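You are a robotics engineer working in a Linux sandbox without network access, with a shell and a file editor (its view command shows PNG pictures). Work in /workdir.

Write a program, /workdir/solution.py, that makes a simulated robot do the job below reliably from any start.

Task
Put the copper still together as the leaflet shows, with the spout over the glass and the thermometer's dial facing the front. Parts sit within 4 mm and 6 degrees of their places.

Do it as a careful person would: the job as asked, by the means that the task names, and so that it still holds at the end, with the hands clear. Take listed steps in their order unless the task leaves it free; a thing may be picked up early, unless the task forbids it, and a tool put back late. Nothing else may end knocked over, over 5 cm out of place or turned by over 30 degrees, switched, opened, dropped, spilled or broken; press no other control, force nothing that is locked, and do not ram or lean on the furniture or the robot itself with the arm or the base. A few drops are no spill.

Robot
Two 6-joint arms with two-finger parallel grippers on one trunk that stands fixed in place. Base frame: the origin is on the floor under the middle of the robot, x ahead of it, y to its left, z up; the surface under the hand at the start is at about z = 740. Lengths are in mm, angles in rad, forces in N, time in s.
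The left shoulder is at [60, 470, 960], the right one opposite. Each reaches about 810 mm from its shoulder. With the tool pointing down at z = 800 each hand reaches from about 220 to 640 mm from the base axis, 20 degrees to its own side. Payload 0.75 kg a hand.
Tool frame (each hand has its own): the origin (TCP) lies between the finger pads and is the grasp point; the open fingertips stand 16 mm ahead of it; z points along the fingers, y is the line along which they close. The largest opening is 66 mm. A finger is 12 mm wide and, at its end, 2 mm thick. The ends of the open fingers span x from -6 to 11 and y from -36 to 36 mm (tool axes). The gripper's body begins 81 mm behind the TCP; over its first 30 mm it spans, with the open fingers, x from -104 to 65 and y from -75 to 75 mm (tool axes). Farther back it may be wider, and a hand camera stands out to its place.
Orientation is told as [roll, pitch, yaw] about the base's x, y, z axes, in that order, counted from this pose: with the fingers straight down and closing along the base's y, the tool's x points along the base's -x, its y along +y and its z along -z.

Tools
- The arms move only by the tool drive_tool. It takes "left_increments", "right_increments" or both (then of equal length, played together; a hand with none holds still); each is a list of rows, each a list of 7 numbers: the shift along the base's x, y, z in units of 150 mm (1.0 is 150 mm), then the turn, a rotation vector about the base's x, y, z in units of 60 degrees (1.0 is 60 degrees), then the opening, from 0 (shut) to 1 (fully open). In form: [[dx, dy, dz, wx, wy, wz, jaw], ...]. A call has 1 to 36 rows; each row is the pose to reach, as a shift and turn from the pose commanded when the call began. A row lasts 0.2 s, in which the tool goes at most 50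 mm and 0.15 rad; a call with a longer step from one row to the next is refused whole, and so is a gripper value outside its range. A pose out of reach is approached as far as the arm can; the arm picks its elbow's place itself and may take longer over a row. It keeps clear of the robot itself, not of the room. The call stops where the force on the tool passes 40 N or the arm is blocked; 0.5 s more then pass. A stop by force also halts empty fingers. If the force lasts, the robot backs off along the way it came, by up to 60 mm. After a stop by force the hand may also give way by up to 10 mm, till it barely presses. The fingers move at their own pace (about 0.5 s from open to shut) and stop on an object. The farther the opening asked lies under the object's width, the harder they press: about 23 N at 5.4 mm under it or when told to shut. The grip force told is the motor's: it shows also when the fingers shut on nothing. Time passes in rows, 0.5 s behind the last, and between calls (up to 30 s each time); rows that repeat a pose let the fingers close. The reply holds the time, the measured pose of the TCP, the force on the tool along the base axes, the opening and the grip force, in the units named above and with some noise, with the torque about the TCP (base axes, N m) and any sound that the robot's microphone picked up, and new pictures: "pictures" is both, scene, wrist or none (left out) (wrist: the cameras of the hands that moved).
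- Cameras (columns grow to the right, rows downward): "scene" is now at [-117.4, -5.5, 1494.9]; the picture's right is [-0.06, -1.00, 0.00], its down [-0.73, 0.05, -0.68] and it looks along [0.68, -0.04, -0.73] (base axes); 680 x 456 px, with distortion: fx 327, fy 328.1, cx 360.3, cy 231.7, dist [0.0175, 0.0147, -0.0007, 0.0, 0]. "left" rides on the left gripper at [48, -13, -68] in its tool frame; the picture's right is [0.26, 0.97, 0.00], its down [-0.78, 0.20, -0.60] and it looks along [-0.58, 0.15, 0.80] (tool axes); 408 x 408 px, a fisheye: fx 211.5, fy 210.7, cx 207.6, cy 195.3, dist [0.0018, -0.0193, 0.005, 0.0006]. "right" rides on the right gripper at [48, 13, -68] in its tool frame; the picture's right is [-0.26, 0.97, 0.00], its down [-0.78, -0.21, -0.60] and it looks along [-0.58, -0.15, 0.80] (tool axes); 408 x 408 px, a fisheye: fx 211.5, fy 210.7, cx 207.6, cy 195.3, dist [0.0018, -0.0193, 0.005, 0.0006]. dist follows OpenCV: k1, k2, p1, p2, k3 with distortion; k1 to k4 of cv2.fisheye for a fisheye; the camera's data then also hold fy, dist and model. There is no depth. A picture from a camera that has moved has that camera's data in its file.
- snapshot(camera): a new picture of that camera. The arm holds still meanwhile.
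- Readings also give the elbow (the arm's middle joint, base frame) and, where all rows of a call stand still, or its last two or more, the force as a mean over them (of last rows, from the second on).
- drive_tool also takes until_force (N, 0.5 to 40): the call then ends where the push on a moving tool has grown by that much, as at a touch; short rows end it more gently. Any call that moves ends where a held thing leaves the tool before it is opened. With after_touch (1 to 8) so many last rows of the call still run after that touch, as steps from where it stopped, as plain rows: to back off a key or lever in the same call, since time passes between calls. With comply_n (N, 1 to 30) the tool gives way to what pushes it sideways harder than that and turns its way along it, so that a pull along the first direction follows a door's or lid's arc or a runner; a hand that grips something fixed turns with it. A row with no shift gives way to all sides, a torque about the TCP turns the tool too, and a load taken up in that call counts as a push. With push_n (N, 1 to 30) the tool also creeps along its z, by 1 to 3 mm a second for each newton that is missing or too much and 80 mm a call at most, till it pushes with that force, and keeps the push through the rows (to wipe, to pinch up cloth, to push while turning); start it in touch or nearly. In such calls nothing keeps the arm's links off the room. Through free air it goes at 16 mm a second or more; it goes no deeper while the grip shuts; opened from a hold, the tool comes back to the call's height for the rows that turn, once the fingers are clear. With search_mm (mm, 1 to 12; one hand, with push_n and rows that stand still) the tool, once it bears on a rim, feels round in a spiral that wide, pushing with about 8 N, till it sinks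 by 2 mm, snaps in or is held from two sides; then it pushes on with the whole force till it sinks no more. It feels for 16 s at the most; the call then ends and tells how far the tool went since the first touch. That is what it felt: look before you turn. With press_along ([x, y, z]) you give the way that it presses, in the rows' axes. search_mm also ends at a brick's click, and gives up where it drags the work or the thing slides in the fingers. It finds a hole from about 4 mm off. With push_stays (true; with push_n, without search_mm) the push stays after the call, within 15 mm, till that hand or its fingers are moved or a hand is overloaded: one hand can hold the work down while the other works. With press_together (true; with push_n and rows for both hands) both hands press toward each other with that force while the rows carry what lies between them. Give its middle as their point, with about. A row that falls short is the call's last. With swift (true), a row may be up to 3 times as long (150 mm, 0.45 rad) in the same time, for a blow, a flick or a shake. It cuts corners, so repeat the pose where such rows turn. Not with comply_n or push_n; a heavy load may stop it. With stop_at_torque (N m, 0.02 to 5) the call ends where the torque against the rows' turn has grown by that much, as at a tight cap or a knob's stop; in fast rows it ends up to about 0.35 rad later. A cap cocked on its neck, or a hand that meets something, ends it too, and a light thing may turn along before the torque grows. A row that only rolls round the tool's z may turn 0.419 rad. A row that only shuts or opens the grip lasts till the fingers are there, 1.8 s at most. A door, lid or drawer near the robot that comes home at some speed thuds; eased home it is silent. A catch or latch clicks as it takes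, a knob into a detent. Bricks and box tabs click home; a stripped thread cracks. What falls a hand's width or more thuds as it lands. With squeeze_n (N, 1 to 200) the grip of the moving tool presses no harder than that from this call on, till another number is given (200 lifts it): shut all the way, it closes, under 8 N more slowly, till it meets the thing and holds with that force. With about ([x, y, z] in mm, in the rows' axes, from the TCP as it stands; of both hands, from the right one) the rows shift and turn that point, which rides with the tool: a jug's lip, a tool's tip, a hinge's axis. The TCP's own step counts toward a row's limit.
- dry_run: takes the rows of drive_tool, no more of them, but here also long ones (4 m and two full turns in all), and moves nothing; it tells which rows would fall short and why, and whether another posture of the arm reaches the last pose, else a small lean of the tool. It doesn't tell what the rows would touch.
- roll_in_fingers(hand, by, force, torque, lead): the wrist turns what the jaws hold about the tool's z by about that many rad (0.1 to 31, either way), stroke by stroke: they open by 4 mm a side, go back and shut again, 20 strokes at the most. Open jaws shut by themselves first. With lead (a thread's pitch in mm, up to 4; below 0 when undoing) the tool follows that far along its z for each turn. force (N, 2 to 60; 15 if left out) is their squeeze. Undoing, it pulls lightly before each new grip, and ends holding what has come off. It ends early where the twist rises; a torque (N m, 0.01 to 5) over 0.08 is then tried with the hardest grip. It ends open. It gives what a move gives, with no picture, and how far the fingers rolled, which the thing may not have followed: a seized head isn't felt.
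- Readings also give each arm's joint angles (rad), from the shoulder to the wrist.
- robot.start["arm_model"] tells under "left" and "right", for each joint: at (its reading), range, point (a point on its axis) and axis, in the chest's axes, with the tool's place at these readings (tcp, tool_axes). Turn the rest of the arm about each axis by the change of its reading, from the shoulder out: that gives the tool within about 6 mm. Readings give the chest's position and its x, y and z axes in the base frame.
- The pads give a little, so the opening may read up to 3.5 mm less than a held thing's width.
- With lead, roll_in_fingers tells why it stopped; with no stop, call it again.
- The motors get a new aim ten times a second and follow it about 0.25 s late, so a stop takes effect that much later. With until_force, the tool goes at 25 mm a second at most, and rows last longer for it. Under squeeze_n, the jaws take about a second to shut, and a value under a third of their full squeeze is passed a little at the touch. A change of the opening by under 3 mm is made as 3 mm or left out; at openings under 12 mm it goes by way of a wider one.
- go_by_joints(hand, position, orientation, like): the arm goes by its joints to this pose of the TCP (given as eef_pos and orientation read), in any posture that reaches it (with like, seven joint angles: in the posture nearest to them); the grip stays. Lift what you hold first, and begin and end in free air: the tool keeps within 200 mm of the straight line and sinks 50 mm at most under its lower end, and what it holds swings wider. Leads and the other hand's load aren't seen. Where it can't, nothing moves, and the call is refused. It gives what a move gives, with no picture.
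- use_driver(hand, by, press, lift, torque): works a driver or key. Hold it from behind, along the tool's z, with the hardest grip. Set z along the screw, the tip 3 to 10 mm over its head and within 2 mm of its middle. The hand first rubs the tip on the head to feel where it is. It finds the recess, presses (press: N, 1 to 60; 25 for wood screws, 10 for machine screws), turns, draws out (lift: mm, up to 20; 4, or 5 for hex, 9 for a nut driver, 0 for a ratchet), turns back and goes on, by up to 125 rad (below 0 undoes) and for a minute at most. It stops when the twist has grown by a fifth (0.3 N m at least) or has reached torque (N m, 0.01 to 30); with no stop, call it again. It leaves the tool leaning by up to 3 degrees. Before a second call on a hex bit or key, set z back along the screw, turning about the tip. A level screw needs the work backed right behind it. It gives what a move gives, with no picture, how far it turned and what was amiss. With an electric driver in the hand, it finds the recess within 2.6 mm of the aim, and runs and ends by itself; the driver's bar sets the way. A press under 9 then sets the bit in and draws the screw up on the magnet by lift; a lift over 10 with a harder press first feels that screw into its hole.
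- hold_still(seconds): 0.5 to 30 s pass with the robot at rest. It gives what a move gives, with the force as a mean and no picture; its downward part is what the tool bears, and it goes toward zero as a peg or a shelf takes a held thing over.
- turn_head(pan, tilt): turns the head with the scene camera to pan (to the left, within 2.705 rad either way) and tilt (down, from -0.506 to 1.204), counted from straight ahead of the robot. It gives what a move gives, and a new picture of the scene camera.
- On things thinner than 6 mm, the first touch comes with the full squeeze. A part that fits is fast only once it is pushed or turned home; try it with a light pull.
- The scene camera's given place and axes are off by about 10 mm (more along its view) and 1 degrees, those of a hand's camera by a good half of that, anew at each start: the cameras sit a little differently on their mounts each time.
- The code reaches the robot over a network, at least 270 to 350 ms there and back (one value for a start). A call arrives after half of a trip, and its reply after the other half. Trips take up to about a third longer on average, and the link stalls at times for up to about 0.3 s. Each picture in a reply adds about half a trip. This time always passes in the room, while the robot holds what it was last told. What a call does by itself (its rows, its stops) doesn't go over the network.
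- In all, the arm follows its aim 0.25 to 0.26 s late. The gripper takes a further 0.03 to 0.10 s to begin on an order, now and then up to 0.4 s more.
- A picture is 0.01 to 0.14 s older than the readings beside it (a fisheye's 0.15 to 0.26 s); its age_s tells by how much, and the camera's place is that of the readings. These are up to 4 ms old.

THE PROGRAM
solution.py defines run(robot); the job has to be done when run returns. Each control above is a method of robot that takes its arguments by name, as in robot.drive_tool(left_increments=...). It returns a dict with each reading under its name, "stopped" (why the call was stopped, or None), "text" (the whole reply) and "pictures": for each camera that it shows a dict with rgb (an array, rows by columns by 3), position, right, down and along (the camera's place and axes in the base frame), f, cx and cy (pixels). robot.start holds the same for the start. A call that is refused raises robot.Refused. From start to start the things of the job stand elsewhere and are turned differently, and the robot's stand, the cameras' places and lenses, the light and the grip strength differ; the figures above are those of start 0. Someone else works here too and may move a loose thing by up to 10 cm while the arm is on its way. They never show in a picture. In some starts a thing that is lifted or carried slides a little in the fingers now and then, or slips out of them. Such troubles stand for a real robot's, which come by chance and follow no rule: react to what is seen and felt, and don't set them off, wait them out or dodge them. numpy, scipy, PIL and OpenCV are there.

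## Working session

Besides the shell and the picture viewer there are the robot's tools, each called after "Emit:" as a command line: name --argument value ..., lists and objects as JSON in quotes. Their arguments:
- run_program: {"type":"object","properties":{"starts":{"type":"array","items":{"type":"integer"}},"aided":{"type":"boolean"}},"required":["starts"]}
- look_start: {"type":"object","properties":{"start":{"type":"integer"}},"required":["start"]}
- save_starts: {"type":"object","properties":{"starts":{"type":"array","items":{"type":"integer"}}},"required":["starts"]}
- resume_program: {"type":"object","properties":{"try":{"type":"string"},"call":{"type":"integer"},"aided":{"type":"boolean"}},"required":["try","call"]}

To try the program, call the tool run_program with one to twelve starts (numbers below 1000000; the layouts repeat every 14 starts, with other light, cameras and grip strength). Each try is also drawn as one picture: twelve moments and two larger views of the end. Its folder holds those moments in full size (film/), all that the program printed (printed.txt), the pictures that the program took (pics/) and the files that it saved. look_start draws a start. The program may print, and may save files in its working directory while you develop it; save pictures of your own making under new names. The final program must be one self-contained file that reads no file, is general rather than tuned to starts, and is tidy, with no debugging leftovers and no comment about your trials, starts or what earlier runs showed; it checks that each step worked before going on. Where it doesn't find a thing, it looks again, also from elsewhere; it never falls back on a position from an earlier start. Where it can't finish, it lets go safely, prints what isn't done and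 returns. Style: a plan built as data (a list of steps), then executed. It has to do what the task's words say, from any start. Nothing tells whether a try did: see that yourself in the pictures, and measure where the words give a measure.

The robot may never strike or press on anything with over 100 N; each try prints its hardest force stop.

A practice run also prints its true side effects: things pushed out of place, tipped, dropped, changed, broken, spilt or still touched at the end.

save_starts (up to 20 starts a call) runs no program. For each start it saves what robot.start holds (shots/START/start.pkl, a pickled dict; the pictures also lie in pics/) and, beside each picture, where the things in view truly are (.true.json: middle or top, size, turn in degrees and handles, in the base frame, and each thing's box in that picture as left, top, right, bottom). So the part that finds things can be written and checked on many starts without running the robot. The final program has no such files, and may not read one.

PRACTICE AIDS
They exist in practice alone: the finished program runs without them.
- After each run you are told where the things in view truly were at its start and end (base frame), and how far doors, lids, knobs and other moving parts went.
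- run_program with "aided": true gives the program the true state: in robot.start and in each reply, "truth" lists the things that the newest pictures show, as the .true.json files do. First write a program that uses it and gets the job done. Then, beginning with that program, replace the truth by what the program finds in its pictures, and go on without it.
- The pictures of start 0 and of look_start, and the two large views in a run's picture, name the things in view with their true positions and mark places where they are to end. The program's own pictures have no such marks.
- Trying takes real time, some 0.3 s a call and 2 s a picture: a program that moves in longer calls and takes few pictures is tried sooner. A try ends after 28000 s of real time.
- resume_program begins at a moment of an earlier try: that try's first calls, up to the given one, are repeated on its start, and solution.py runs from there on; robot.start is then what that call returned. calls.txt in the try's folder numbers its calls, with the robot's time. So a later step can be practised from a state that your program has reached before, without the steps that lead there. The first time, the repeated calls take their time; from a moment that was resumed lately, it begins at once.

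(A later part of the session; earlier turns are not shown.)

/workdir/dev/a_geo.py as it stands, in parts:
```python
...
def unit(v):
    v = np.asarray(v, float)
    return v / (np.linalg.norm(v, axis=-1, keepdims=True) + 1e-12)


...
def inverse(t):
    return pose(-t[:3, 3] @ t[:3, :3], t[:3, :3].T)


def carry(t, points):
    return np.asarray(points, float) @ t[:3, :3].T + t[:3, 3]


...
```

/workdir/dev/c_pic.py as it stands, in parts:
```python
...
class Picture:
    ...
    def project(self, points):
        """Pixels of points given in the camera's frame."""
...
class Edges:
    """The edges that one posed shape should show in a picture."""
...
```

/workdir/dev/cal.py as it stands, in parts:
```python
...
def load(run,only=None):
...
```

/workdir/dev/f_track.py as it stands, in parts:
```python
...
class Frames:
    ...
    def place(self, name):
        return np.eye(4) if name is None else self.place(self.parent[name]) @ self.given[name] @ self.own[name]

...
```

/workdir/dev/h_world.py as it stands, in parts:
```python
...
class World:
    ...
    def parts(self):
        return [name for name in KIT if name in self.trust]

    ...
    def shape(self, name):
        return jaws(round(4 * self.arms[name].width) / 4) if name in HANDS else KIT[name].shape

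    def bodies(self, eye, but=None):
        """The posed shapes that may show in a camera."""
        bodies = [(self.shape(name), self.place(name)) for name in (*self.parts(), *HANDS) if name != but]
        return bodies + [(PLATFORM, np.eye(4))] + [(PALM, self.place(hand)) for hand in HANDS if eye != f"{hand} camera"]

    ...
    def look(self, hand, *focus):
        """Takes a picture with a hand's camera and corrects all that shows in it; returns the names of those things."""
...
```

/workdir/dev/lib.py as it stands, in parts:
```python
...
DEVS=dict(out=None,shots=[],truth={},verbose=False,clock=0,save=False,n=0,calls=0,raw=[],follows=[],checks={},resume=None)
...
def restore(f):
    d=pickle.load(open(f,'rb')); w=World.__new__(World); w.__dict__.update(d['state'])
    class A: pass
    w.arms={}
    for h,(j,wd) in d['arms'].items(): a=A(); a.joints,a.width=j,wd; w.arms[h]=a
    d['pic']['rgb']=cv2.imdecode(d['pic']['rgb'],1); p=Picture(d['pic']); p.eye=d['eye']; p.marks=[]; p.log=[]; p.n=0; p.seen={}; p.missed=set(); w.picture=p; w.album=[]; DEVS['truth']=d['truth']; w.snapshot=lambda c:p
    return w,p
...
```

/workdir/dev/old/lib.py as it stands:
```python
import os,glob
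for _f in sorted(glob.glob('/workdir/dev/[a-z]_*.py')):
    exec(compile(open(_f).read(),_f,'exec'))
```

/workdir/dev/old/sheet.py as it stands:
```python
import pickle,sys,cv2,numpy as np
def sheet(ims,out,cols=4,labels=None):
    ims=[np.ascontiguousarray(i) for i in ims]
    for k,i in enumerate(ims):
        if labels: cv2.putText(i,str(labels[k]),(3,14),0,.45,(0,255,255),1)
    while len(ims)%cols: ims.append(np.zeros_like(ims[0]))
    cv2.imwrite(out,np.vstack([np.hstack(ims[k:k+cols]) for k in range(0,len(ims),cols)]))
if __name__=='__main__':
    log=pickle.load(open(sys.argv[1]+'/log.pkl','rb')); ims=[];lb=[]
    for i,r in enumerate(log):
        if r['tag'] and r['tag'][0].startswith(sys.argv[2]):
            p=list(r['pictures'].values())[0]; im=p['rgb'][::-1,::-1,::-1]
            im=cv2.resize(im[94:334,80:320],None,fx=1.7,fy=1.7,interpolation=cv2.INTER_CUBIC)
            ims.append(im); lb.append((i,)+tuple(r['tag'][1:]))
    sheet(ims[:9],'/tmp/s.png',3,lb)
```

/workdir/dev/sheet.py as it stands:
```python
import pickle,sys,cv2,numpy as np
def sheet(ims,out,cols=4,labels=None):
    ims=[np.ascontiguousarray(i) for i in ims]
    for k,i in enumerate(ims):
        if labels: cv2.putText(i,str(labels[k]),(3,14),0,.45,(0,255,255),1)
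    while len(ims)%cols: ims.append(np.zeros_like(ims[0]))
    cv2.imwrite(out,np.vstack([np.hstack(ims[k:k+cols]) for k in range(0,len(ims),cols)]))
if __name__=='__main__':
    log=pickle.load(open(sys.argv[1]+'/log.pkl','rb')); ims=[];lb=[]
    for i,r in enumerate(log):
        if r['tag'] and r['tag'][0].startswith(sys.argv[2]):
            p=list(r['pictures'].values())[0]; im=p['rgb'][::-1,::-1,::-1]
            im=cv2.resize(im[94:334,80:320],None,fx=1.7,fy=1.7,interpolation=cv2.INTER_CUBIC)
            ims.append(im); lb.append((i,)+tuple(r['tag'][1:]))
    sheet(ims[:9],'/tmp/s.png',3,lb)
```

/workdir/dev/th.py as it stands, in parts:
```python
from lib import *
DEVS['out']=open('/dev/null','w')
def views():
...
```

```bash
cd /workdir/runs/017_start49; awk '/^STEP c148/,/^STEP c235/' out.txt | grep -E "over|down|closed|jump|swing|  to" | cut -c1-150 | head -40; awk '/^STEP c148/,/^STEP c235/' out.txt | grep "#" | sed -n '3,12p' | cut -c1-170
```

```text
    closed: width 21.9 of 20.8, grip off [ 0.6  0.   0.1  0.1 -0.3  0.1]
  to base [-85.   0. 134.] 120
    over [-1.3  0.6 16.5 -0.1  0.3  0.1] true [-83.6  -1.5 149.5] yaw -53 tilt 0
    down 6 [-0.8  0.2  4.   0.   0.3 -0.3] [1.7, -2.4, 2.7] true [-83.6  -1.5 136.5] yaw -53 tilt 0
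    down -3.0 [-0.2  0.3  2.6 -0.  -0.4 -0.1] [10.0, -9.2, 2.7] true [-83.6  -1.5 134.5] yaw -53 tilt 0
    down -7.5 [ 1.7 -0.1  2.5  0.  -0.8 -0. ] [5.3, -4.0, 12.6] true [-84.2  -0.2 134.5] yaw -52 tilt 0
    over [-1.3  3.2 17.8  0.2  0.7 -0.1] true [-85.9  -4.9 149.5] yaw -52 tilt 1
    over [-0.7  3.  16.8  0.1  0.5 -0. ] true [-85.5  -4.  149.5] yaw -52 tilt 1
    over [-0.7  2.5 17.9  0.2  0.3  0. ] true [-85.5  -4.  149.5] yaw -52 tilt 0
    over [-1.4  0.9 17.6  0.   0.3  0. ] true [-83.3  -3.7 149.5] yaw -52 tilt 0
    down 6 [ 0.8 -0.1 13.3 -0.1 -0.2  0.1] [8.5, -8.9, 1.1] true [-83.9  -2.5 145.5] yaw -52 tilt 1
    over [-0.4  0.3 17.3 -0.   0.1  0. ] true [-83.3  -3.7 149.5] yaw -52 tilt 0
    down 6 [ 1.4 -0.4 13.1  0.  -0.5 -0.3] [9.1, -9.0, 0.2] true [-83.6  -1.5 144.5] yaw -52 tilt 1
    over [-1.1  2.6 17.   0.1  0.4  0. ] true [-85.9  -4.9 148.5] yaw -52 tilt 0
    over [-0.2  0.4 14.7  0.2  0.2 -0.1] true [-84.2  -3.4 146.5] yaw -52 tilt 0
    down 6 [-0.2 -1.1  9.4 -0.1  0.1 -0.5] [10.1, -10.3, -0.1] true [-83.   -2.8 140.5] yaw -53 tilt 1
    down -3.0 [-0.2 -0.1  3.9 -0.1 -0.2 -0.1] [6.2, -5.6, -1.2] true [-83.3  -3.7 134.5] yaw -52 tilt 1
    down -7.5 [ 2.7 -0.4  3.3  0.2 -0.9 -0.4] [3.4, -2.4, 12.1] true [-84.5  -1.2 134.5] yaw -52 tilt 0
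    over [ 1.1  2.7 16.6  0.1  0.4 -0.1] true [-86.5  -3.6 148.5] yaw -52 tilt 1
    over [-0.3  1.9 18.   0.1  0.4 -0. ] true [-85.5  -4.  149.5] yaw -52 tilt 1
    down 6 [-0.3 -0.5  3.5  0.  -0.  -0.6] [4.3, -4.8, 3.7] true [-83.   -2.8 134.5] yaw -52 tilt 0
    down -3.0 [ 1.7 -0.7  3.3  0.  -0.5 -0.3] [3.2, -2.1, 9.9] true [-83.6  -1.5 134.5] yaw -51 tilt 0
      jump head 0.44 1.8 -> 0.56 [-2.2  0.8  0.4  0.6  1.8  0. ]
    down -7.5 [ 1.9 -0.7  3.8  0.2  0.4 -0.2] [5.0, -5.4, 12.5] true [-84.2  -0.2 134.5] yaw -51 tilt 0
    over [-0.4  0.4 16.5  0.1  0.1 -0.4] true [-84.2  -3.4 147.5] yaw -51 tilt 0
    down 6 [-0.6 -0.8  7.3 -0.   0.  -0.3] [0.2, 0.4, 1.4] true [-83.9  -2.5 137.5] yaw -51 tilt 1
    down -3.0 [ 1.4 -1.4  3.9  0.2 -0.3 -0.3] [2.3, -0.1, 6.4] true [-84.5  -1.2 134.5] yaw -51 tilt 0
      jump head 0.47 1.9 -> 0.56 [-2.   0.6  0.1  0.5  1.6  0. ]
    down -7.5 [ 1.7 -1.1  3.7  0.3  0.  -0.4] [5.1, -4.4, 12.9] true [-84.2  -0.2 134.5] yaw -50 tilt 0
    over [-0.7 -0.5 17.3  0.1  0.2 -0.4] true [-83.9  -2.5 148.5] yaw -50 tilt 1
    down 6 [ 0.2 -0.2  6.  -0.1  0.1 -0. ] [-5.1, 3.1, -1.1] true [-84.8  -2.1 136.5] yaw -50 tilt 1
    down -3.0 [ 3.  -1.1  3.3 -0.  -0.5 -0.1] [4.7, -3.6, 10.7] true [-85.1   0.1 134.5] yaw -50 tilt 0
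      jump head 0.49 1.9 -> 0.58 [-2.3  0.3  0.2  0.3  1.9  0. ]
    down -7.5 [ 2.7 -1.   3.7 -0.   0.4 -0.1] [4.7, -4.9, 11.5] true [-86.    0.5 134.5] yaw -49 tilt 1
    over [-0.2  0.3 17.7  0.3  0.3 -0.1] true [-86.1  -2.7 149.5] yaw -49 tilt 1
    down 6 [ 0.2 -1.   7.8 -0.1 -0.2 -0.3] [0.7, -1.9, 2.1] true [-85.8  -1.8 139.5] yaw -49 tilt 0
    down -3.0 [ 1.1 -0.9  3.4  0.  -0.4 -0.2] [0.6, -0.4, 5.0] true [-85.8  -1.8 134.5] yaw -49 tilt 0
    down -7.5 [ 2.9 -1.2  2.7 -0.1 -0.7 -0.3] [3.2, -2.8, 9.4] true [-86.7  -1.4 134.5] yaw -49 tilt 0
   #62 c156 l left 0.91/0.4 head 0.76/0.9 head [8.2 2.8 0.1] yaw -0.0 tilt 0.1/0
   #63 c159 l head 0.78/0.6 head [8.7 2.5 0.2] yaw 0.0 tilt 0.4/0
   #64 c161 l head 0.54/0.3 base 0.77/0.6 pot 0.59/0.2 buck 0.77/0.5 hold 0.94/0.6 head [8.  1.4 1.7] yaw 0.0 tilt 0.5/0
   #65 c163 l head 0.57/0.1 base 0.81/0.5 pot 0.72/0.6 buck 0.79/0.4 hold 0.96/0.4 head [8.3 1.2 1.5] yaw -0.0 tilt 0.3/0
   #66 c165 l head 0.57/0.2 base 0.80/0.4 pot 0.79/0.8 buck 0.80/0.4 hold 0.96/0.4 head [8.1 0.6 1.9] yaw -0.0 tilt 0.2/0
   #67 c167 l head 0.56/0.8 base 0.81/0.3 pot 0.80/0.6 buck 0.81/0.4 hold 0.96/0.4 head [8.4 0.8 2.3] yaw 0.0 tilt 0.5/0
   #68 c169 l head 0.48/1.6 base 0.85/0.4 pot 0.81/0.7 buck 0.80/0.2 hold 0.96/0.4 head [8.8 0.5 2.1] yaw 0.0 tilt 0.8/0
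   #69 c172 l head 0.56/0.9 base 0.86/0.5 pot 0.76/1.8 buck 0.83/0.2 hold 0.95/0.2 head [ 9.  -0.4  2.3] yaw -0.0 tilt 0.6/1
   #70 c174 l head 0.55/0.8 base 0.88/0.3 pot 0.73/1.2 buck 0.81/0.2 hold 0.96/0.2 head [9.1 0.4 1.3] yaw -0.0 tilt 0.4/1
   #71 c176 l head 0.57/0.6 base 0.88/0.3 pot 0.85/0.8 buck 0.78/0.3 hold 0.96/0.2 head [8.6 0.3 2.4] yaw -0.0 tilt 0.2/0
```

```bash
cd /workdir/runs/; echo 45; awk '/^STEP c302/,/^STEP c369/' 017_start45/out.txt | tail -22 | cut -c1-210; echo 54;  awk '/^STEP c204/,/^STEP c238/' 017_start54/out.txt | tail -16 | cut -c1-210
```

```text
45
STEP c348 t913 put the glass in its place unsure: []
  check glass 3.6 mm 2.5 deg; in base [133.9   2.4  17.2] true [131.2  -0.3  16.5] yaw 31 tilt 0
  plan glass: left cost 0.8 (direct 0.8) width 39.0 swivel 0 tilt 30
   #140 c351 l left 0.93/0.4 base 0.92/0.5 buck 0.62/0.6 pipe 0.77/0.4 hold 0.89/0.2 glas 0.80/1.5 head 0.84/0.7 glass [  0.2 -11.3   0.8] yaw -0.0 tilt 1.4/0
    approach 28: off 53.7 mm 1.5 deg [ -1.2   0.5 -53.7]
   #141 c353 l left 0.92/0.4 base 0.92/0.8 buck 0.86/1.0 pipe 0.75/0.5 hold 0.69/0.2 glas 0.79/2.2 glass [  0.5 -11.    1.3] yaw 0.0 tilt 0.7/0
    approach 0: off 26.8 mm 1.6 deg [ -2.6  -0.8 -26.7]
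   #142 c355 l left 0.90/0.4 base 0.83/0.6 buck 0.86/0.6 pipe 0.65/0.4 glas 0.68/0.3 hold 0.64/0.1 glass [  0.5 -11.    1.3] yaw 0.0 tilt 0.8/0
    approach 0: off 2.8 mm 0.2 deg [-2.8 -0.4 -0.1]
   #143 c357 l left 0.90/0.4 base 0.82/0.5 buck 0.89/0.2 pipe 0.61/0.6 glas 0.67/0.8 hold 0.48/0.4 glass [  0.5 -11.1   1.3] yaw 0.0 tilt 0.8/0
    approach 0: off 1.7 mm 0.2 deg [ 0.6 -1.6 -0.3]
    closed: width 37.9 of 39.0, grip off [ 1.1 -0.  -0.1 -0.2 -0.2 -0.1]
   #144 c360 l glas 0.68/1.1 base 0.87/0.7 BUCK! 0.17/0.4 pipe 0.59/1.3 hold 0.79/0.6 glass [  1.  -11.1   1. ] yaw -0.0 tilt 1.2/1
  to base [131.3   0.   16.3] 90
SOUND 361 ['heard: thud, thud']
   #145 c362 l glas 0.72/1.2 base 0.91/0.4 BUCK! 0.08/0.2 PIPE! 0.02/0.2 hold 0.76/0.3 glass [  0.8 -11.8   2.2] yaw 0.0 tilt 0.6/1
   #146 c364 l glas 0.72/0.7 base 0.85/0.4 BUCK! 0.15/0.7 PIPE! 0.00/0.0 hold 0.70/0.4 glass [  0.8 -11.1   1.2] yaw -0.0 tilt 0.4/2
    over [ 0.2 -1.2  8.4 -0.3  0.1 -0.3] true [131.6  -1.2  23.5] yaw 31 tilt 2
   #147 c366 l glas 0.69/0.9 base 0.81/0.6 BUCK! 0.15/0.7 PIPE! 0.00/0.0 hold 0.70/0.4 glass [  0.9 -10.9   1.9] yaw -0.0 tilt 0.4/1
    down -3.0 [ 0.3  1.1  2.  -0.  -0.  -0.1] [-6.4, 4.4, 14.3] true [129.4  -0.9  16.5] yaw 31 tilt 1
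   #148 c369 l left 0.90/0.4 base 0.83/0.6 BUCK! 0.11/0.4 PIPE! 0.01/0.5 hold 0.67/0.4 glas 0.82/0.8 HEAD! 0.23/0.1 glass [  0.1 -11.    1.9] yaw 0.0 tilt 1.0/0
STEP c369 t959 put the bucket in its place unsure: ['bucket', 'pipe']
54
      jump head 0.46 1.5 -> 0.60 [-0.8 -0.4  1.9 -5.2  2.  -0. ]
   #90 c227 r pipe 0.69/0.8 base 0.57/0.3 pot 0.54/0.5 buck 0.65/0.5~ head 0.60/1.0 hold 0.78/0.7 pipe [ 3.4 -2.6  0.7] yaw -0.9 tilt 3.0/5
    down -3.0 [ 1.9 -4.2  1.6 -1.3  0.3  4.4] [-6.3, -9.4, 3.4] true [-17.    6.7 166. ] yaw -1 tilt 5
      jump head 0.41 1.1 -> 0.60 [ 1.4 -0.7 -0.   6.4 -2.2 -0. ]
   #91 c230 r righ 0.84/0.7 pipe 0.58/3.4 base 0.49/0.5 pot 0.63/0.6 buck 0.67/0.6~ hold 0.73/0.3 head 0.60/1.2 pipe [ 2.7 -2.2  1.9] yaw -0.8 tilt 0.9/0
STEP c230 t529 put the head in its place unsure: []
  check head 3.2 mm 6.5 deg; in base [-84.9   1.6 137.1] true [-85.1   2.1 134.5] yaw 146 tilt 0
  plan head: right cost 1.6 (direct 1.6) width 20.8 swivel 0 tilt 4
      jump head 0.27 0.7 -> 0.57 [ 0.8  1.4 -4.2  8.7  0.9  0. ]
   #92 c233 r righ 0.70/0.6 pipe 0.57/1.1 base 0.76/0.6 pot 0.62/0.6 buck 0.80/0.5~ hold 0.60/0.3 head 0.57/1.7 head [ 2.5 -4.5 -1.7] yaw 0.0 tilt 2.4/0
    approach 28: off 54.3 mm 8.9 deg [ 20.8   7.3 -49.6]
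   #93 c235 r righ 0.74/0.6 PIPE! 0.31/1.9 base 0.70/0.4 pot 0.75/0.3 head 0.63/1.7 hold 0.69/0.3 head [ 3.3 -3.5  0.1] yaw 0.0 tilt 1.7/0
    approach 0: off 28.1 mm 1.3 deg [ -1.1  -1.5 -28.1]
   #94 c237 r righ 0.70/0.6 pipe 0.38/1.0 base 0.64/0.2 pot 0.71/0.6 HEAD! 0.27/0.8 buck 0.55/0.3~ hold 0.70/0.2 head [ 3.4 -3.4  0.2] yaw 0.0 tilt 1.6/0
HITCH the head isn't where it was
STEP c238 t552 put the head in its place unsure: ['head']
```

```bash
cd /workdir/dev; cat vs.py crop.py | head -40; python vs.py 017_49 62 64 67 70
```

```text
import sys,cv2,glob
from sheet import sheet
ims=[];lb=[];d=None
for a in sys.argv[1:]:
    if '_' in a: d=glob.glob('/workdir/runs/'+a.replace('_','_start'))[0]; continue
    ims.append(cv2.imread(f'{d}/v{int(a):03d}.jpg')); lb.append(d[-3:]+'#'+a)
k=len(ims); sz=816 if k<=2 else 600 if k<=4 else 470
sheet([cv2.resize(i,(sz,sz),interpolation=cv2.INTER_AREA) for i in ims],'/workdir/pics/s.png',min(k,2 if k<=4 else 3),lb)
from lib import *
import sys
from sheet import sheet
def crop(f,name='thermometer',size=280,mm=48,truth=True):
    w,p=restore(f)
    if truth:
        ref='holder' if name=='thermometer' and 'holder' in w.trust and 'holder' in DEVS['truth'] else 'base'
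        T=w.place(ref)@inverse(true_pose(DEVS['truth'][ref])[1])@true_pose(DEVS['truth'][name])[1]
    else: T=w.place(name)
    cam=w.place(p.eye); c=carry(inverse(cam),carry(T,CEN[name])); z=unit(c); x=unit(np.cross(z,cam[2,:3])) if abs(z@cam[2,:3])<.97 else unit(np.cross([0,1,0],z)); y=np.cross(z,x)
    v,u=np.mgrid[-mm:mm:size*1j,-mm:mm:size*1j]
    px=p.project(c+u[...,None]*x+v[...,None]*y).astype(np.float32)
    return cv2.remap(p.rgb,px,None,cv2.INTER_CUBIC).clip(0,255).astype(np.uint8)[:,:,::-1],np.linalg.norm(c)
if __name__=='__main__':
    ims=[];lb=[];kw={}
    for a in sys.argv[1:]:
        if '_' in a: d=glob.glob('/workdir/runs/'+a.replace('_','_start'))[0]; continue
        if a=='est': kw['truth']=False; continue
        if a.isalpha(): kw['name']=a; kw['mm']=KIT[a].shape.radius*1.3; continue
        im,dist=crop(f'{d}/w{int(a):03d}.pkl',**kw); ims.append(im); lb.append(f'{d[-3:]}#{a} d{dist:.0f}')
    sheet(ims,'/workdir/pics/s.png',5,lb)
```

View /workdir/pics/s.png

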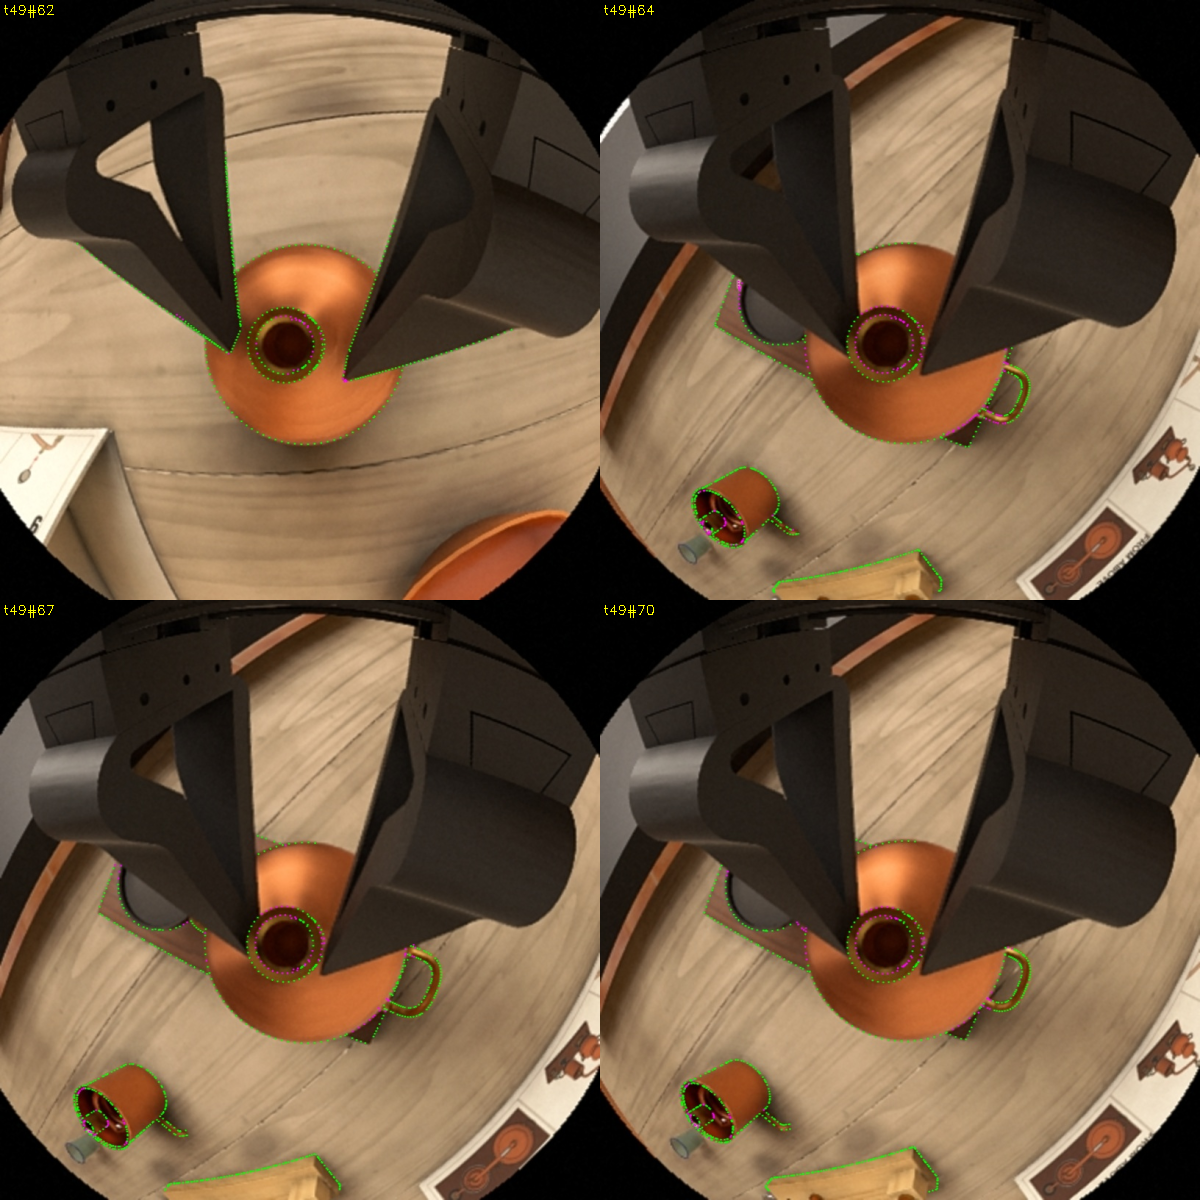

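```bash
cd /workdir/runs/; echo 45; awk '/^STEP c338/,/^STEP c348/' 017_start45/out.txt | cut -c1-200; echo 49;  awk '/^STEP c366/,/^STEP c422/' 017_start49/out.txt | grep -E "over|down|closed|jump|swing|  to|approach" | cut -c1-140 | head -24; awk '/^STEP c440/,/^STEP c468/' 017_start49/out.txt | tail -12 | cut -c1-200; grep -A1 "^STEP c468" 017_start49/out.txt | cut -c1-200
```

```text
45
STEP c338 t876 check the whole still unsure: []
      dial marks 0.026 size 0.90 side 1.0 odds 25.5 true: back
      jump glass 0.61 0.3 -> 0.74 [ 1.  -0.2 -0.8  1.3 -0.3  0. ]
   #137 c342 r righ 0.89/0.3 pipe 0.71/1.1 base 0.70/0.5 pot 0.77/0.9 buck 0.79/1.3~ TRIV! 0.20/0.0 head 0.83/1.0 ther 0.85/0.7 glas 0.74/0.4 pot [  0.9 -14.   -0.3] yaw -1.0 tilt 0.3/0
   #138 c346 l left 0.75/0.4 base 0.76/0.7 pipe 0.68/0.7 buck 0.76/1.5 pot 0.66/0.5 hold 0.83/0.2 triv 0.55/0.3 head 0.61/0.8 glas 0.71/1.2 pot [  0.9 -14.   -0.3] yaw -1.0 tilt 0.3/0
      jump thermometer 0.69 1.3 -> 0.79 [-1.4  0.6 -1.1  1.4 -0.  -4.2]
      dial marks 0.074 size 0.38 side -1.0 odds 25.9 true: dial
   #139 c348 l left 0.83/0.6 pipe 0.82/0.4 base 0.71/0.3 pot 0.70/0.4 hold 0.54/0.4 buck 0.68/0.5~ triv 0.55/0.4 head 0.71/0.4 ther 0.79/0.9 pot [  1.  -14.1  -0.4] yaw -1.0 tilt 0.3/0
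STEP c348 t913 put the glass in its place unsure: []
49
      jump thermometer 0.64 0.6 -> 0.74 [ 0.2  0.2  0.3 -1.  -4.7  0. ]
    approach 28: off 50.4 mm 4.8 deg [ -3.3   3.3 -50.1]
    approach 0: off 25.3 mm 0.7 deg [ -1.3  -2.  -25.2]
    approach 0: off 2.1 mm 0.9 deg [ 1.1  0.7 -1.7]
    closed: width 32.9 of 34.0, grip off [ 1.3  0.  -1.5  0.6 -0.1  0.7]
  to base [-55.   0. 280.] 0
      jump pipe 0.47 0.8 -> 0.55 [-0.9  2.8 -0.5 -1.9  1.1  3.8]
    over [-2.5 -3.9 15.8  0.5 -0.3 -0.2] true [-57.6  -0.3 297. ] yaw -1 tilt 4
    over [-0.3  0.7 16.7  0.7 -0.3  0.3] true [-55.9   4.4 298. ] yaw -1 tilt 4
    down 7 [-2.6  0.6 12.6 -0.5  0.4 -0.2] [-1.8, -2.3, 4.5] true [-58.1   4.1 294. ] yaw -1 tilt 2
    over [-1.2 -0.4 18.1 -0.2  0.2 -0.1] true [-56.6   2.5 299. ] yaw -1 tilt 3
    down 7 [-0.5 -1.7 12.5 -0.8  0.1 -0.1] [3.3, 0.4, 8.1] true [-56.    1.2 294. ] yaw -1 tilt 3
    over [-0.2 -1.3 21.6 -0.4  0.3  0.4] true [-56.    1.2 303. ] yaw -1 tilt 3
    down 7 [-1.2 -0.  12.6 -0.9  0.3 -0.2] [3.0, -0.2, 8.7] true [-56.6   2.5 294. ] yaw -1 tilt 2
    over [ 1.  -0.8 18.8 -0.2 -0.1  0.3] true [-54.7   1.8 300. ] yaw -1 tilt 3
    down 7 [-1.8 -0.7 12.4 -0.9  0.2 -0.1] [3.1, 0.9, 9.7] true [-57.5   2.8 294. ] yaw -2 tilt 3
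    over [ 0.3 -1.9 18.5 -0.2  0.1  0.4] true [-56.    1.2 300. ] yaw -1 tilt 3
    down 7 [-1.6 -1.8 12.5 -1.3 -0.  -0.3] [2.7, -0.1, 8.8] true [-56.9   1.6 294. ] yaw -2 tilt 3
    over [-0.3 -1.2 20.1 -0.1  0.1  0.1] true [-56.    1.2 301. ] yaw -2 tilt 4
    down 7 [-2.6 -1.6 12.6 -1.1  0.1 -0.4] [2.6, 0.5, 8.5] true [-58.2   1.  294. ] yaw -2 tilt 3
    over [ 0.6 -0.8 18.2 -0.1 -0.3 -0.1] true [-55.6   2.2 299. ] yaw -2 tilt 4
    down 7 [-1.  -0.4 12.5 -0.5  0.3 -0.4] [1.4, -0.9, 7.4] true [-56.6   2.5 294. ] yaw -2 tilt 4
    over [-1.4 -2.2 18.2  0.1 -0.2 -0.1] true [-57.2   0.6 299. ] yaw -2 tilt 4
    down 7 [-2.  -0.  12.6 -1.2  0.2 -0.2] [2.9, 0.5, 7.7] true [-57.5   2.8 294. ] yaw -2 tilt 3
      dial marks 0.019 size 2.55 side 1.0 odds 50.0 true: back
   #190 c461 r ther 0.73/0.5 pipe 0.61/0.3 head 0.67/0.1 thermometer [ 8.3 -0.2  0.1] yaw 0.8 tilt 0.5/3
    over [-0.8 -0.5 16.9  0.7 -0.  -0. ] true [-56.9   1.6 298. ] yaw -1 tilt 3
      dial marks 0.020 size 2.55 side 1.0 odds 51.5 true: back
   #191 c463 r ther 0.76/0.2 pipe 0.60/1.2 head 0.64/0.4 thermometer [ 8.5 -0.3  0.1] yaw 1.1 tilt 0.4/3
    down 7 [-1.2 -2.1  5.1  0.4 -0.2  0.3] [0.5, 0.3, 1.5] true [-57.2   0.6 286. ] yaw -1 tilt 3
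      dial marks 0.020 size 2.55 side 1.0 odds 53.0 true: back
   #192 c465 r ther 0.75/0.2 pipe 0.59/0.6 head 0.64/0.8 thermometer [ 8.5 -0.2  0.4] yaw 1.0 tilt 0.1/3
    down -3.0 [-0.7 -2.  -0.7  0.2  0.1  0.1] [8.7, 6.3, -0.6] true [-56.9   1.6 280. ] yaw -1 tilt 3
      dial marks 0.008 size 1.45 side 1.0 odds 54.5 true: back
   #193 c468 r righ 0.73/0.4 pipe 0.61/0.5 ther 0.76/0.9 head 0.73/0.4 thermometer [ 8.6 -1.  -0.1] yaw 2.0 tilt 0.3/6
STEP c468 t991 put the pipe in its place unsure: []
STEP c468 t991 put the pipe in its place unsure: []
  check pipe 3.9 mm 4.5 deg; in base [-16.8   2.  164.3] true [-16.1  -0.5 164. ] yaw -1 tilt 0
```

```bash
cd /workdir/dev; awk '/^STEP c366/,/^STEP c422/' ../runs/017_start49/out.txt | grep "#" | cut -c1-120 | sed -n '4,9p'; cat > zo.py <<'EOF'
# zoom overlay: zo.py 017_49 name mm n n n  -> undistorted crop round the part (or a local point), raw + overlay
from lib import *
import sys
from sheet import sheet
DEVS['out']=open('/dev/null','w')
ims=[];lb=[];pt=None;size=390
for a in sys.argv[1:]:
    if '_' in a: d=glob.glob('/workdir/runs/'+a.replace('_','_start'))[0]; continue
    if a.isalpha(): name=a; mm=KIT[a].shape.radius*1.2; pt=KIT[a].shape.centre; continue
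    if a.endswith('mm'): mm=float(a[:-2]); continue
    if ',' in a: pt=np.array(eval(a),float); continue
    w,p=restore(f'{d}/w{int(a):03d}.pkl'); w.look(p.eye.split()[0]); cam=w.place(p.eye); T=w.place(name)
    c=carry(inverse(cam),carry(T,pt)); z=unit(c); x=unit(np.cross(z,cam[2,:3])) if abs(z@cam[2,:3])<.97 else unit(np.cross([0,1,0],z)); y=np.cross(z,x)
    v,u=np.mgrid[-mm:mm:size*1j,-mm:mm:size*1j]; px=p.project(c+u[...,None]*x+v[...,None]*y).astype(np.float32)
    im=np.ascontiguousarray(cv2.remap(p.rgb,px,None,cv2.INTER_CUBIC).clip(0,255).astype(np.uint8)[:,:,::-1])
    for n in w.parts():
        if n=='leaflet': continue
        e=Edges(p,cam,KIT[n].shape,w.place(n),w.bodies(p.eye),900); q=carry(inverse(cam),e.points); q=q*(np.linalg.norm(c)/(q@z))[:,None]-c
        for s in np.c_[q@x,q@y]: cv2.circle(im,tuple((((s+mm)/2/mm*(size-1))*8).round().astype(int)),6,(0,255,0) if n==name else (255,255,0),-1,cv2.LINE_AA,3)
    ims.append(im); lb.append(f'{d[-3:]}#{a} d{np.linalg.norm(c):.0f}')
sheet(ims,'/workdir/pics/s.png',3,lb)
EOF
python zo.py 017_49 pipe 45mm " -40,0,95" 153 155 190 192 193 017_45 139
```

```text
   #155 c377 r ther 0.72/0.3 hold 0.45/0.1~ thermometer [ 8.8 -1.1 -0.5] yaw 1.2 tilt 86.6/90
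   #156 c380 r ther 0.71/0.2 pipe 0.71/1.1 thermometer [8.  0.2 1.2] yaw 0.7 tilt 0.6/4
   #157 c382 r ther 0.71/0.3 pipe 0.55/1.0 head 0.67/1.3 thermometer [8.2 0.2 0.1] yaw 0.6 tilt 0.3/4
   #158 c384 r ther 0.70/0.3 pipe 0.58/0.9 head 0.59/0.3 thermometer [8.  0.  0.1] yaw 1.0 tilt 0.4/4
   #159 c386 r ther 0.74/0.1 pipe 0.59/0.4 head 0.62/0.3 thermometer [ 8.1  0.  -0.1] yaw 0.6 tilt 1.1/2
   #160 c389 r ther 0.71/0.2 pipe 0.62/0.7 head 0.64/0.2 thermometer [ 8.6 -0.7  0.5] yaw 0.7 tilt 0.8/3
```

View /workdir/pics/s.png

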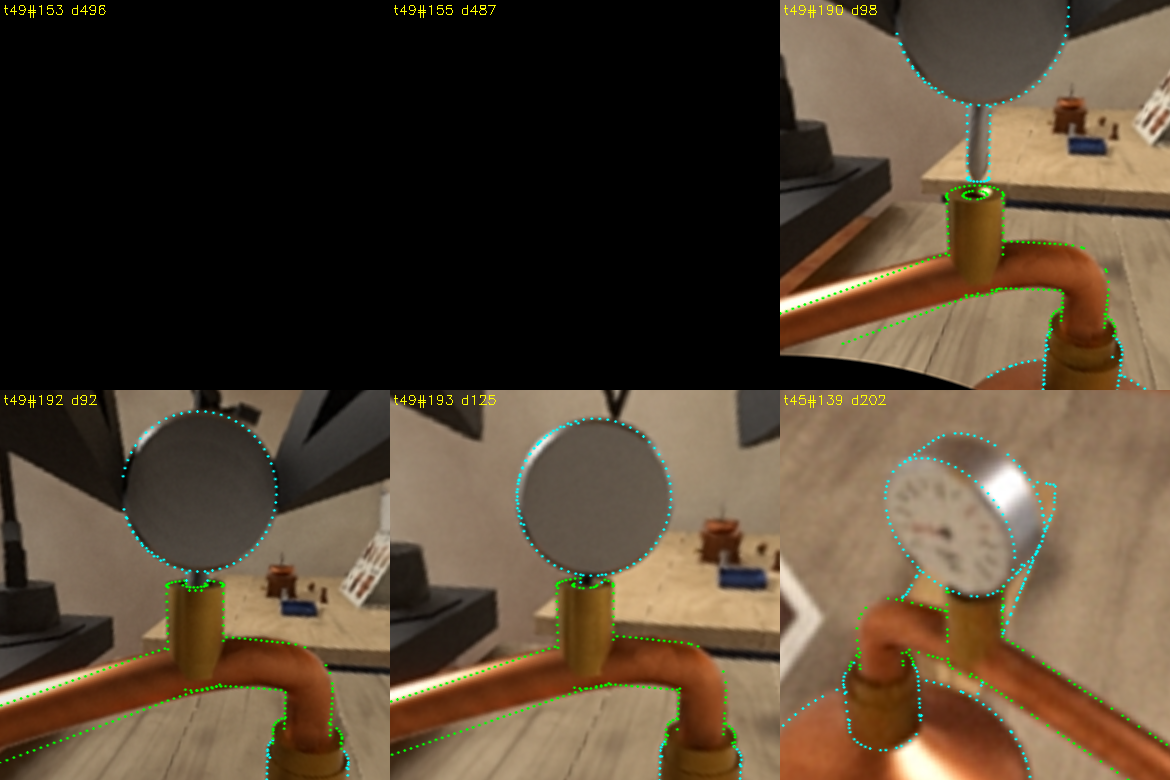

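```bash
cd /workdir/dev; cat cal.py | head -70; grep -n "def \|^[A-Z]" par.py | head -30; python - <<'EOF'
import json,glob
for f in sorted(glob.glob('/workdir/shots/1/pics/*scene*.true.json')):
    d=json.load(open(f)); d=d if isinstance(d,list) else d.get('things',d)
    for t in d: print({k:v for k,v in t.items() if k not in('box','centre','yaw')})
EOF
```

```text
from par import *
import pickle,time,sys
from sheet import sheet
from kin import rpy
import scipy.sparse as sp
from scipy.sparse.linalg import spsolve
np.set_printoptions(precision=2,suppress=True,linewidth=200)
def jac(e,T):
    return np.c_[e.pull@T[:3,:3],np.cross(e.points-T[:3,3],e.pull)@T[:3,:3]]
class Shot: pass
def load(run,only=None):
    log=pickle.load(open(f'../runs/{run}/log.pkl','rb')) if '_' in run else [dict(pickle.load(open(f'../shots/{run}/start.pkl','rb')),tag=None)]; T={}; out=[]
    for r in log[::-1]:
        for t in r.get('truth',[]):
            if t['name'] in NAMES: n,P=true_pose(t); T[n]=P
    for i,r in enumerate(log):
        for h,d in r.get('pictures',{}).items():
            if h=='scene': continue
            s=Shot(); s.id=(run,i,h); s.pic=Picture(d); s.pic.rgb=d['rgb'].astype(np.float32); s.h=h; s.tag=r['tag']; s.run=run; s.T=T
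            s.tool=pose(r[h+'_eef_pos'],rpy(*r[h+'_orientation'])); s.w=r[h+'_width']; s.q=r[h+'_joint angles']; s.cam=s.pic.told.copy(); s.cmd=r.get('cmd',{}).get(h)
            out.append(s)
    return out
def nominal(h):
    s=1 if h=='left' else -1
    z=unit([-.5768,.1524*s,.8025]); x=unit([.2555*s,.9668,0]); x=unit(x-z*(x@z))
    return pose((47.4-2.5,-12.7*s,-67.6),np.c_[x,np.cross(z,x),z])
def bodies(s,S,M):
    tool=s.cam@inverse(M[s.run,s.h])
    B={n:(S[n],s.T[n]) for n in s.T}
    B['finger+']=(S['finger+'],tool@pose((0,s.w/2,0))); B['finger-']=(S['finger-'],tool@pose((0,-s.w/2,0)))
    return B
def edges(s,S,M,names,reach):
    B=bodies(s,S,M); E={}
    for n in names:
        if n not in B: continue
        if np.linalg.norm(B[n][1][:3,3]-s.cam[:3,3])>650: continue
        e=Edges(s.pic,s.cam,*B[n],list(B.values()))
        if len(e)>5: e.search(s.pic,reach); e.T=B[n][1]; E[n]=e
    return E
def em(EJ,H0,g0,widths,x=None):
    x=np.zeros(len(H0)) if x is None else x
    for w in widths:
        H=H0.copy();g=g0.copy()
        for e,J in EJ:
            o,t=e.pair(J@x,w); t=t/(.5+w*w)/4
            H+=J.T@(J*t[:,None]); g+=J.T@(t*o)
        x=np.linalg.solve(H,g)
    return x
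def fit_mount(shots,S,M,key,reaches=(22,12,6,4)):
    for reach in reaches:
        EJ=[]
        for s in shots:
            for n,e in edges(s,S,M,['finger+','finger-'],reach).items(): EJ.append((e,-jac(e,s.cam)))
        H0=np.diag(1/np.array([4,4,4,.01,.01,.01])**2); d=untwist(inverse(nominal(key[1]))@M[key])
        M[key]=M[key]@twist(em(EJ,H0,-H0@d,np.geomspace(reach*.5,max(1,reach*.15),8)))
def fit_cam(s,S,M,reaches=(24,12,6,4)):
    for k,reach in enumerate(reaches):
        E=edges(s,S,M,list(s.T),reach); EJ=[(e,-jac(e,s.cam)) for e in E.values()]
        H0=np.diag(1/np.array([10,10,10,.05,.05,.05])**2); d=untwist(inverse(s.pic.told)@s.cam); x=None; w0=reach*.4
        if reach>20 and EJ:
            G=np.zeros((21*21,6)); G[:,3:5]=np.array(list(itertools.product(np.linspace(-.1,.1,21),repeat=2)))
            x=G[np.argmax(sum(e.support(G@J.T,3).sum(-1) for e,J in EJ))]; w0=5
        s.cam=s.cam@twist(em(EJ,H0,-H0@d,np.geomspace(w0,max(1,reach*.1),8),x))
def shape_jac(e,S0,S1):
    a,b,t=e.trace
    if S0.points.shape!=S1.points.shape or S0.creases.shape!=S1.creases.shape: return np.zeros(len(e))
    d=S1.points-S0.points; d=np.r_[d[a]*(1-t)+d[b]*t,S1.creases[:,0]-S0.creases[:,0]][e.keep]
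    d[np.abs(d).max(1)>.01]=0
    return np.sum((d@e.T[:3,:3].T)*e.pull,1)/1e-4
def joint(shots,M,P,fixed,widths,reach,only=None,verbose=True,psig=3):
3:PAR=dict(
18:    def __init__(s,d): s.__dict__.update(d)
19:def cyl(m,r,z0,z1): return lathe((m,(0,z0),(r,z0)),(m,(r,z1)),(m,(0,z1)))
20:def socket(r,ri,z0,z1): return lathe(('brass',(0,z0),(r,z0)),('brass',(r,z1)),('brass',(ri,z1)),('pit',(ri,z1-12)),('pit',(0,z1-12)))
21:def fillet(points,radius):
29:def build(name,P):
64:PRE=dict(base='b',burner='u',trivet='t',pot='p',head='h',glass='g',bucket='k',pipe='s',holder='o',thermometer='d')
65:PRE['finger+']='f';PRE['finger-']='f'
66:NAMES={'still base':'base','spirit burner':'burner','iron trivet':'trivet','copper pot':'pot','onion head':'head','tasting glass':'glass','cooling bucket':'bucket','swan neck pipe':'pipe','pipe holder':'holder','dial thermometer':'thermometer'}
67:CEN=dict(base=(0,0,39.5),burner=(0,0,18),trivet=(0,3.5,29),pot=(0,0,44),head=(0,0,39),glass=(0,0,24),bucket=(20.5,0,52),pipe=(0,0,47.5),holder=(0,0,30),thermometer=(0,0,-8.5))
68:def true_pose(t):
75:def draw(pic,edges,scale=2,crop=None,shift=None):
{'name': 'still base', 'size': [330.0, 144.0, 79.0], 'tilt': 0, 'foot_top_z': [740.0, 819.0]}
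{'name': 'spirit burner', 'size': [48.0, 48.0, 36.0], 'tilt': 0, 'foot_top_z': [740.0, 776.0]}
{'name': 'iron trivet', 'size': [101.0, 108.0, 58.0], 'tilt': 0, 'foot_top_z': [740.0, 798.0]}
{'name': 'copper pot', 'size': [158.0, 118.0, 88.0], 'tilt': 0, 'foot_top_z': [740.0, 828.0]}
{'name': 'onion head', 'size': [82.0, 82.0, 78.0], 'tilt': 0, 'foot_top_z': [740.0, 818.0]}
{'name': 'tasting glass', 'size': [39.0, 39.0, 48.0], 'tilt': 0, 'foot_top_z': [740.0, 788.0]}
{'name': 'cooling bucket', 'size': [121.0, 80.0, 104.0], 'tilt': 0, 'foot_top_z': [740.0, 844.0]}
{'name': 'swan neck pipe', 'size': [158.0, 18.0, 95.0], 'tilt': 0, 'foot_top_z': [752.0, 847.0]}
{'name': 'dial thermometer', 'size': [34.0, 12.0, 51.0], 'tilt': 0, 'foot_top_z': [752.0, 803.0]}
```

```bash
cd /workdir/dev; cat > mkviews.py <<'EOF'
# collect hand views with the state after the look: /tmp/views.pkl (poses only)
from lib import *
import sys,re
DEVS['out']=open('/dev/null','w'); out=[]
for pre in sys.argv[1:]:
  for d in sorted(glob.glob(f'/workdir/runs/{pre}*')):
    files=sorted(glob.glob(d+'/w[0-9]*.pkl'))
    for f in files[6:]:
        w,p=restore(f)
        if not p.fisheye: continue
        hand=p.eye.split()[0]
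        if not hasattr(w.touched,'add'): w.touched=set(KIT)
        w.touched=set(KIT)
        seen=w.look(hand)
        out.append(dict(f=f,hand=hand,cam=w.place(p.eye),places={n:w.place(n) for n in (*w.parts(),*HANDS)},parent=dict(w.frames.parent),widths={h:w.arms[h].width for h in HANDS},seen={n:x.support for n,x in seen.items()},truth=DEVS['truth'],trust=dict(w.trust)))
pickle.dump(out,open('/workdir/dev/views.pkl','wb')); print(len(out))
EOF
time python mkviews.py 015 017_start45 017_start49 017_start5 016_start3[0-5]
cat > t35.py <<'EOF'
from lib import *
V=pickle.load(open('views.pkl','rb'))
L=[]
for v in V:
    if v['seen'].get('pipe',0)>.5:
        e=carry(inverse(v['places']['pipe']),v['cam'][:3,3])-(0,0,50); L.append((np.linalg.norm(e),abs(unit(e)[1]),v['f'][14:],v['parent']['pipe']))
L=[l for l in L if l[1]>.75]; L.sort()
seen=set()
for l in L:
    k=(l[2][:11],l[3],round(l[0]/25))
    if k not in seen and l[0]<230: seen.add(k); print(round(l[0]),round(l[1],2),l[2],l[3])
EOF
python t35.py
```

```text
1033
100 0.95 017_start45/w105.pkl None
100 0.95 017_start45/w108.pkl left
105 0.94 017_start49/w213.pkl base
111 0.8 017_start45/w101.pkl right
111 0.78 017_start45/w120.pkl base
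113 0.78 017_start49/w191.pkl base
128 0.96 017_start45/w104.pkl None
134 0.96 017_start45/w111.pkl base
143 0.81 017_start54/w070.pkl None
143 0.83 017_start49/w193.pkl base
145 0.82 017_start45/w102.pkl None
145 0.8 017_start45/w121.pkl base
159 0.77 015_start33/w044.pkl None
167 0.92 017_start45/w137.pkl base
167 0.98 017_start49/w180.pkl base
168 0.78 015_start33/w029.pkl None
176 0.96 017_start45/w103.pkl None
191 0.84 015_start29/w109.pkl base
194 0.87 017_start45/w138.pkl base
206 0.79 017_start45/w089.pkl None
220 0.8 017_start45/w169.pkl None
224 0.91 015_start29/w073.pkl None
real	2m29.624s
user	2m20.624s
sys	0m5.433s
```

```bash
cd /workdir/dev; cat > flat.py <<'EOF'
# flat.py name run n ...: picture resampled on the part's x-z plane, with 10 mm ticks
from lib import *
import sys
from sheet import sheet
V={v['f']:v for v in pickle.load(open('views.pkl','rb'))}; ims=[]; k=5
for a in sys.argv[1:]:
    if '_' in a: d=glob.glob('/workdir/runs/'+a.replace('_','_start'))[0]; continue
    if a.isalpha(): name=a; continue
    f=f'{d}/w{int(a):03d}.pkl'; v=V[f]; w,p=restore(f); z,x=np.mgrid[102:-8:-1/k,-90:90:1/k]
    px=p.project(carry(inverse(v['cam'])@v['places'][name],np.stack([x,0*x,z],-1))).astype(np.float32)
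    im=np.ascontiguousarray(cv2.remap(p.rgb,px,None,cv2.INTER_CUBIC).clip(0,255).astype(np.uint8)[:,:,::-1])
    for X in range(-80,90,10):
        for Z in range(0,101,10): cv2.circle(im,((X+90)*k,(102-Z)*k),1,(255,255,0) if X and Z else (0,0,255),-1)
    ims.append(im)
cv2.imwrite('/workdir/pics/s.png',np.vstack(ims))
EOF
python flat.py pipe 017_45 104 017_49 180
```

```text
(no output)
```

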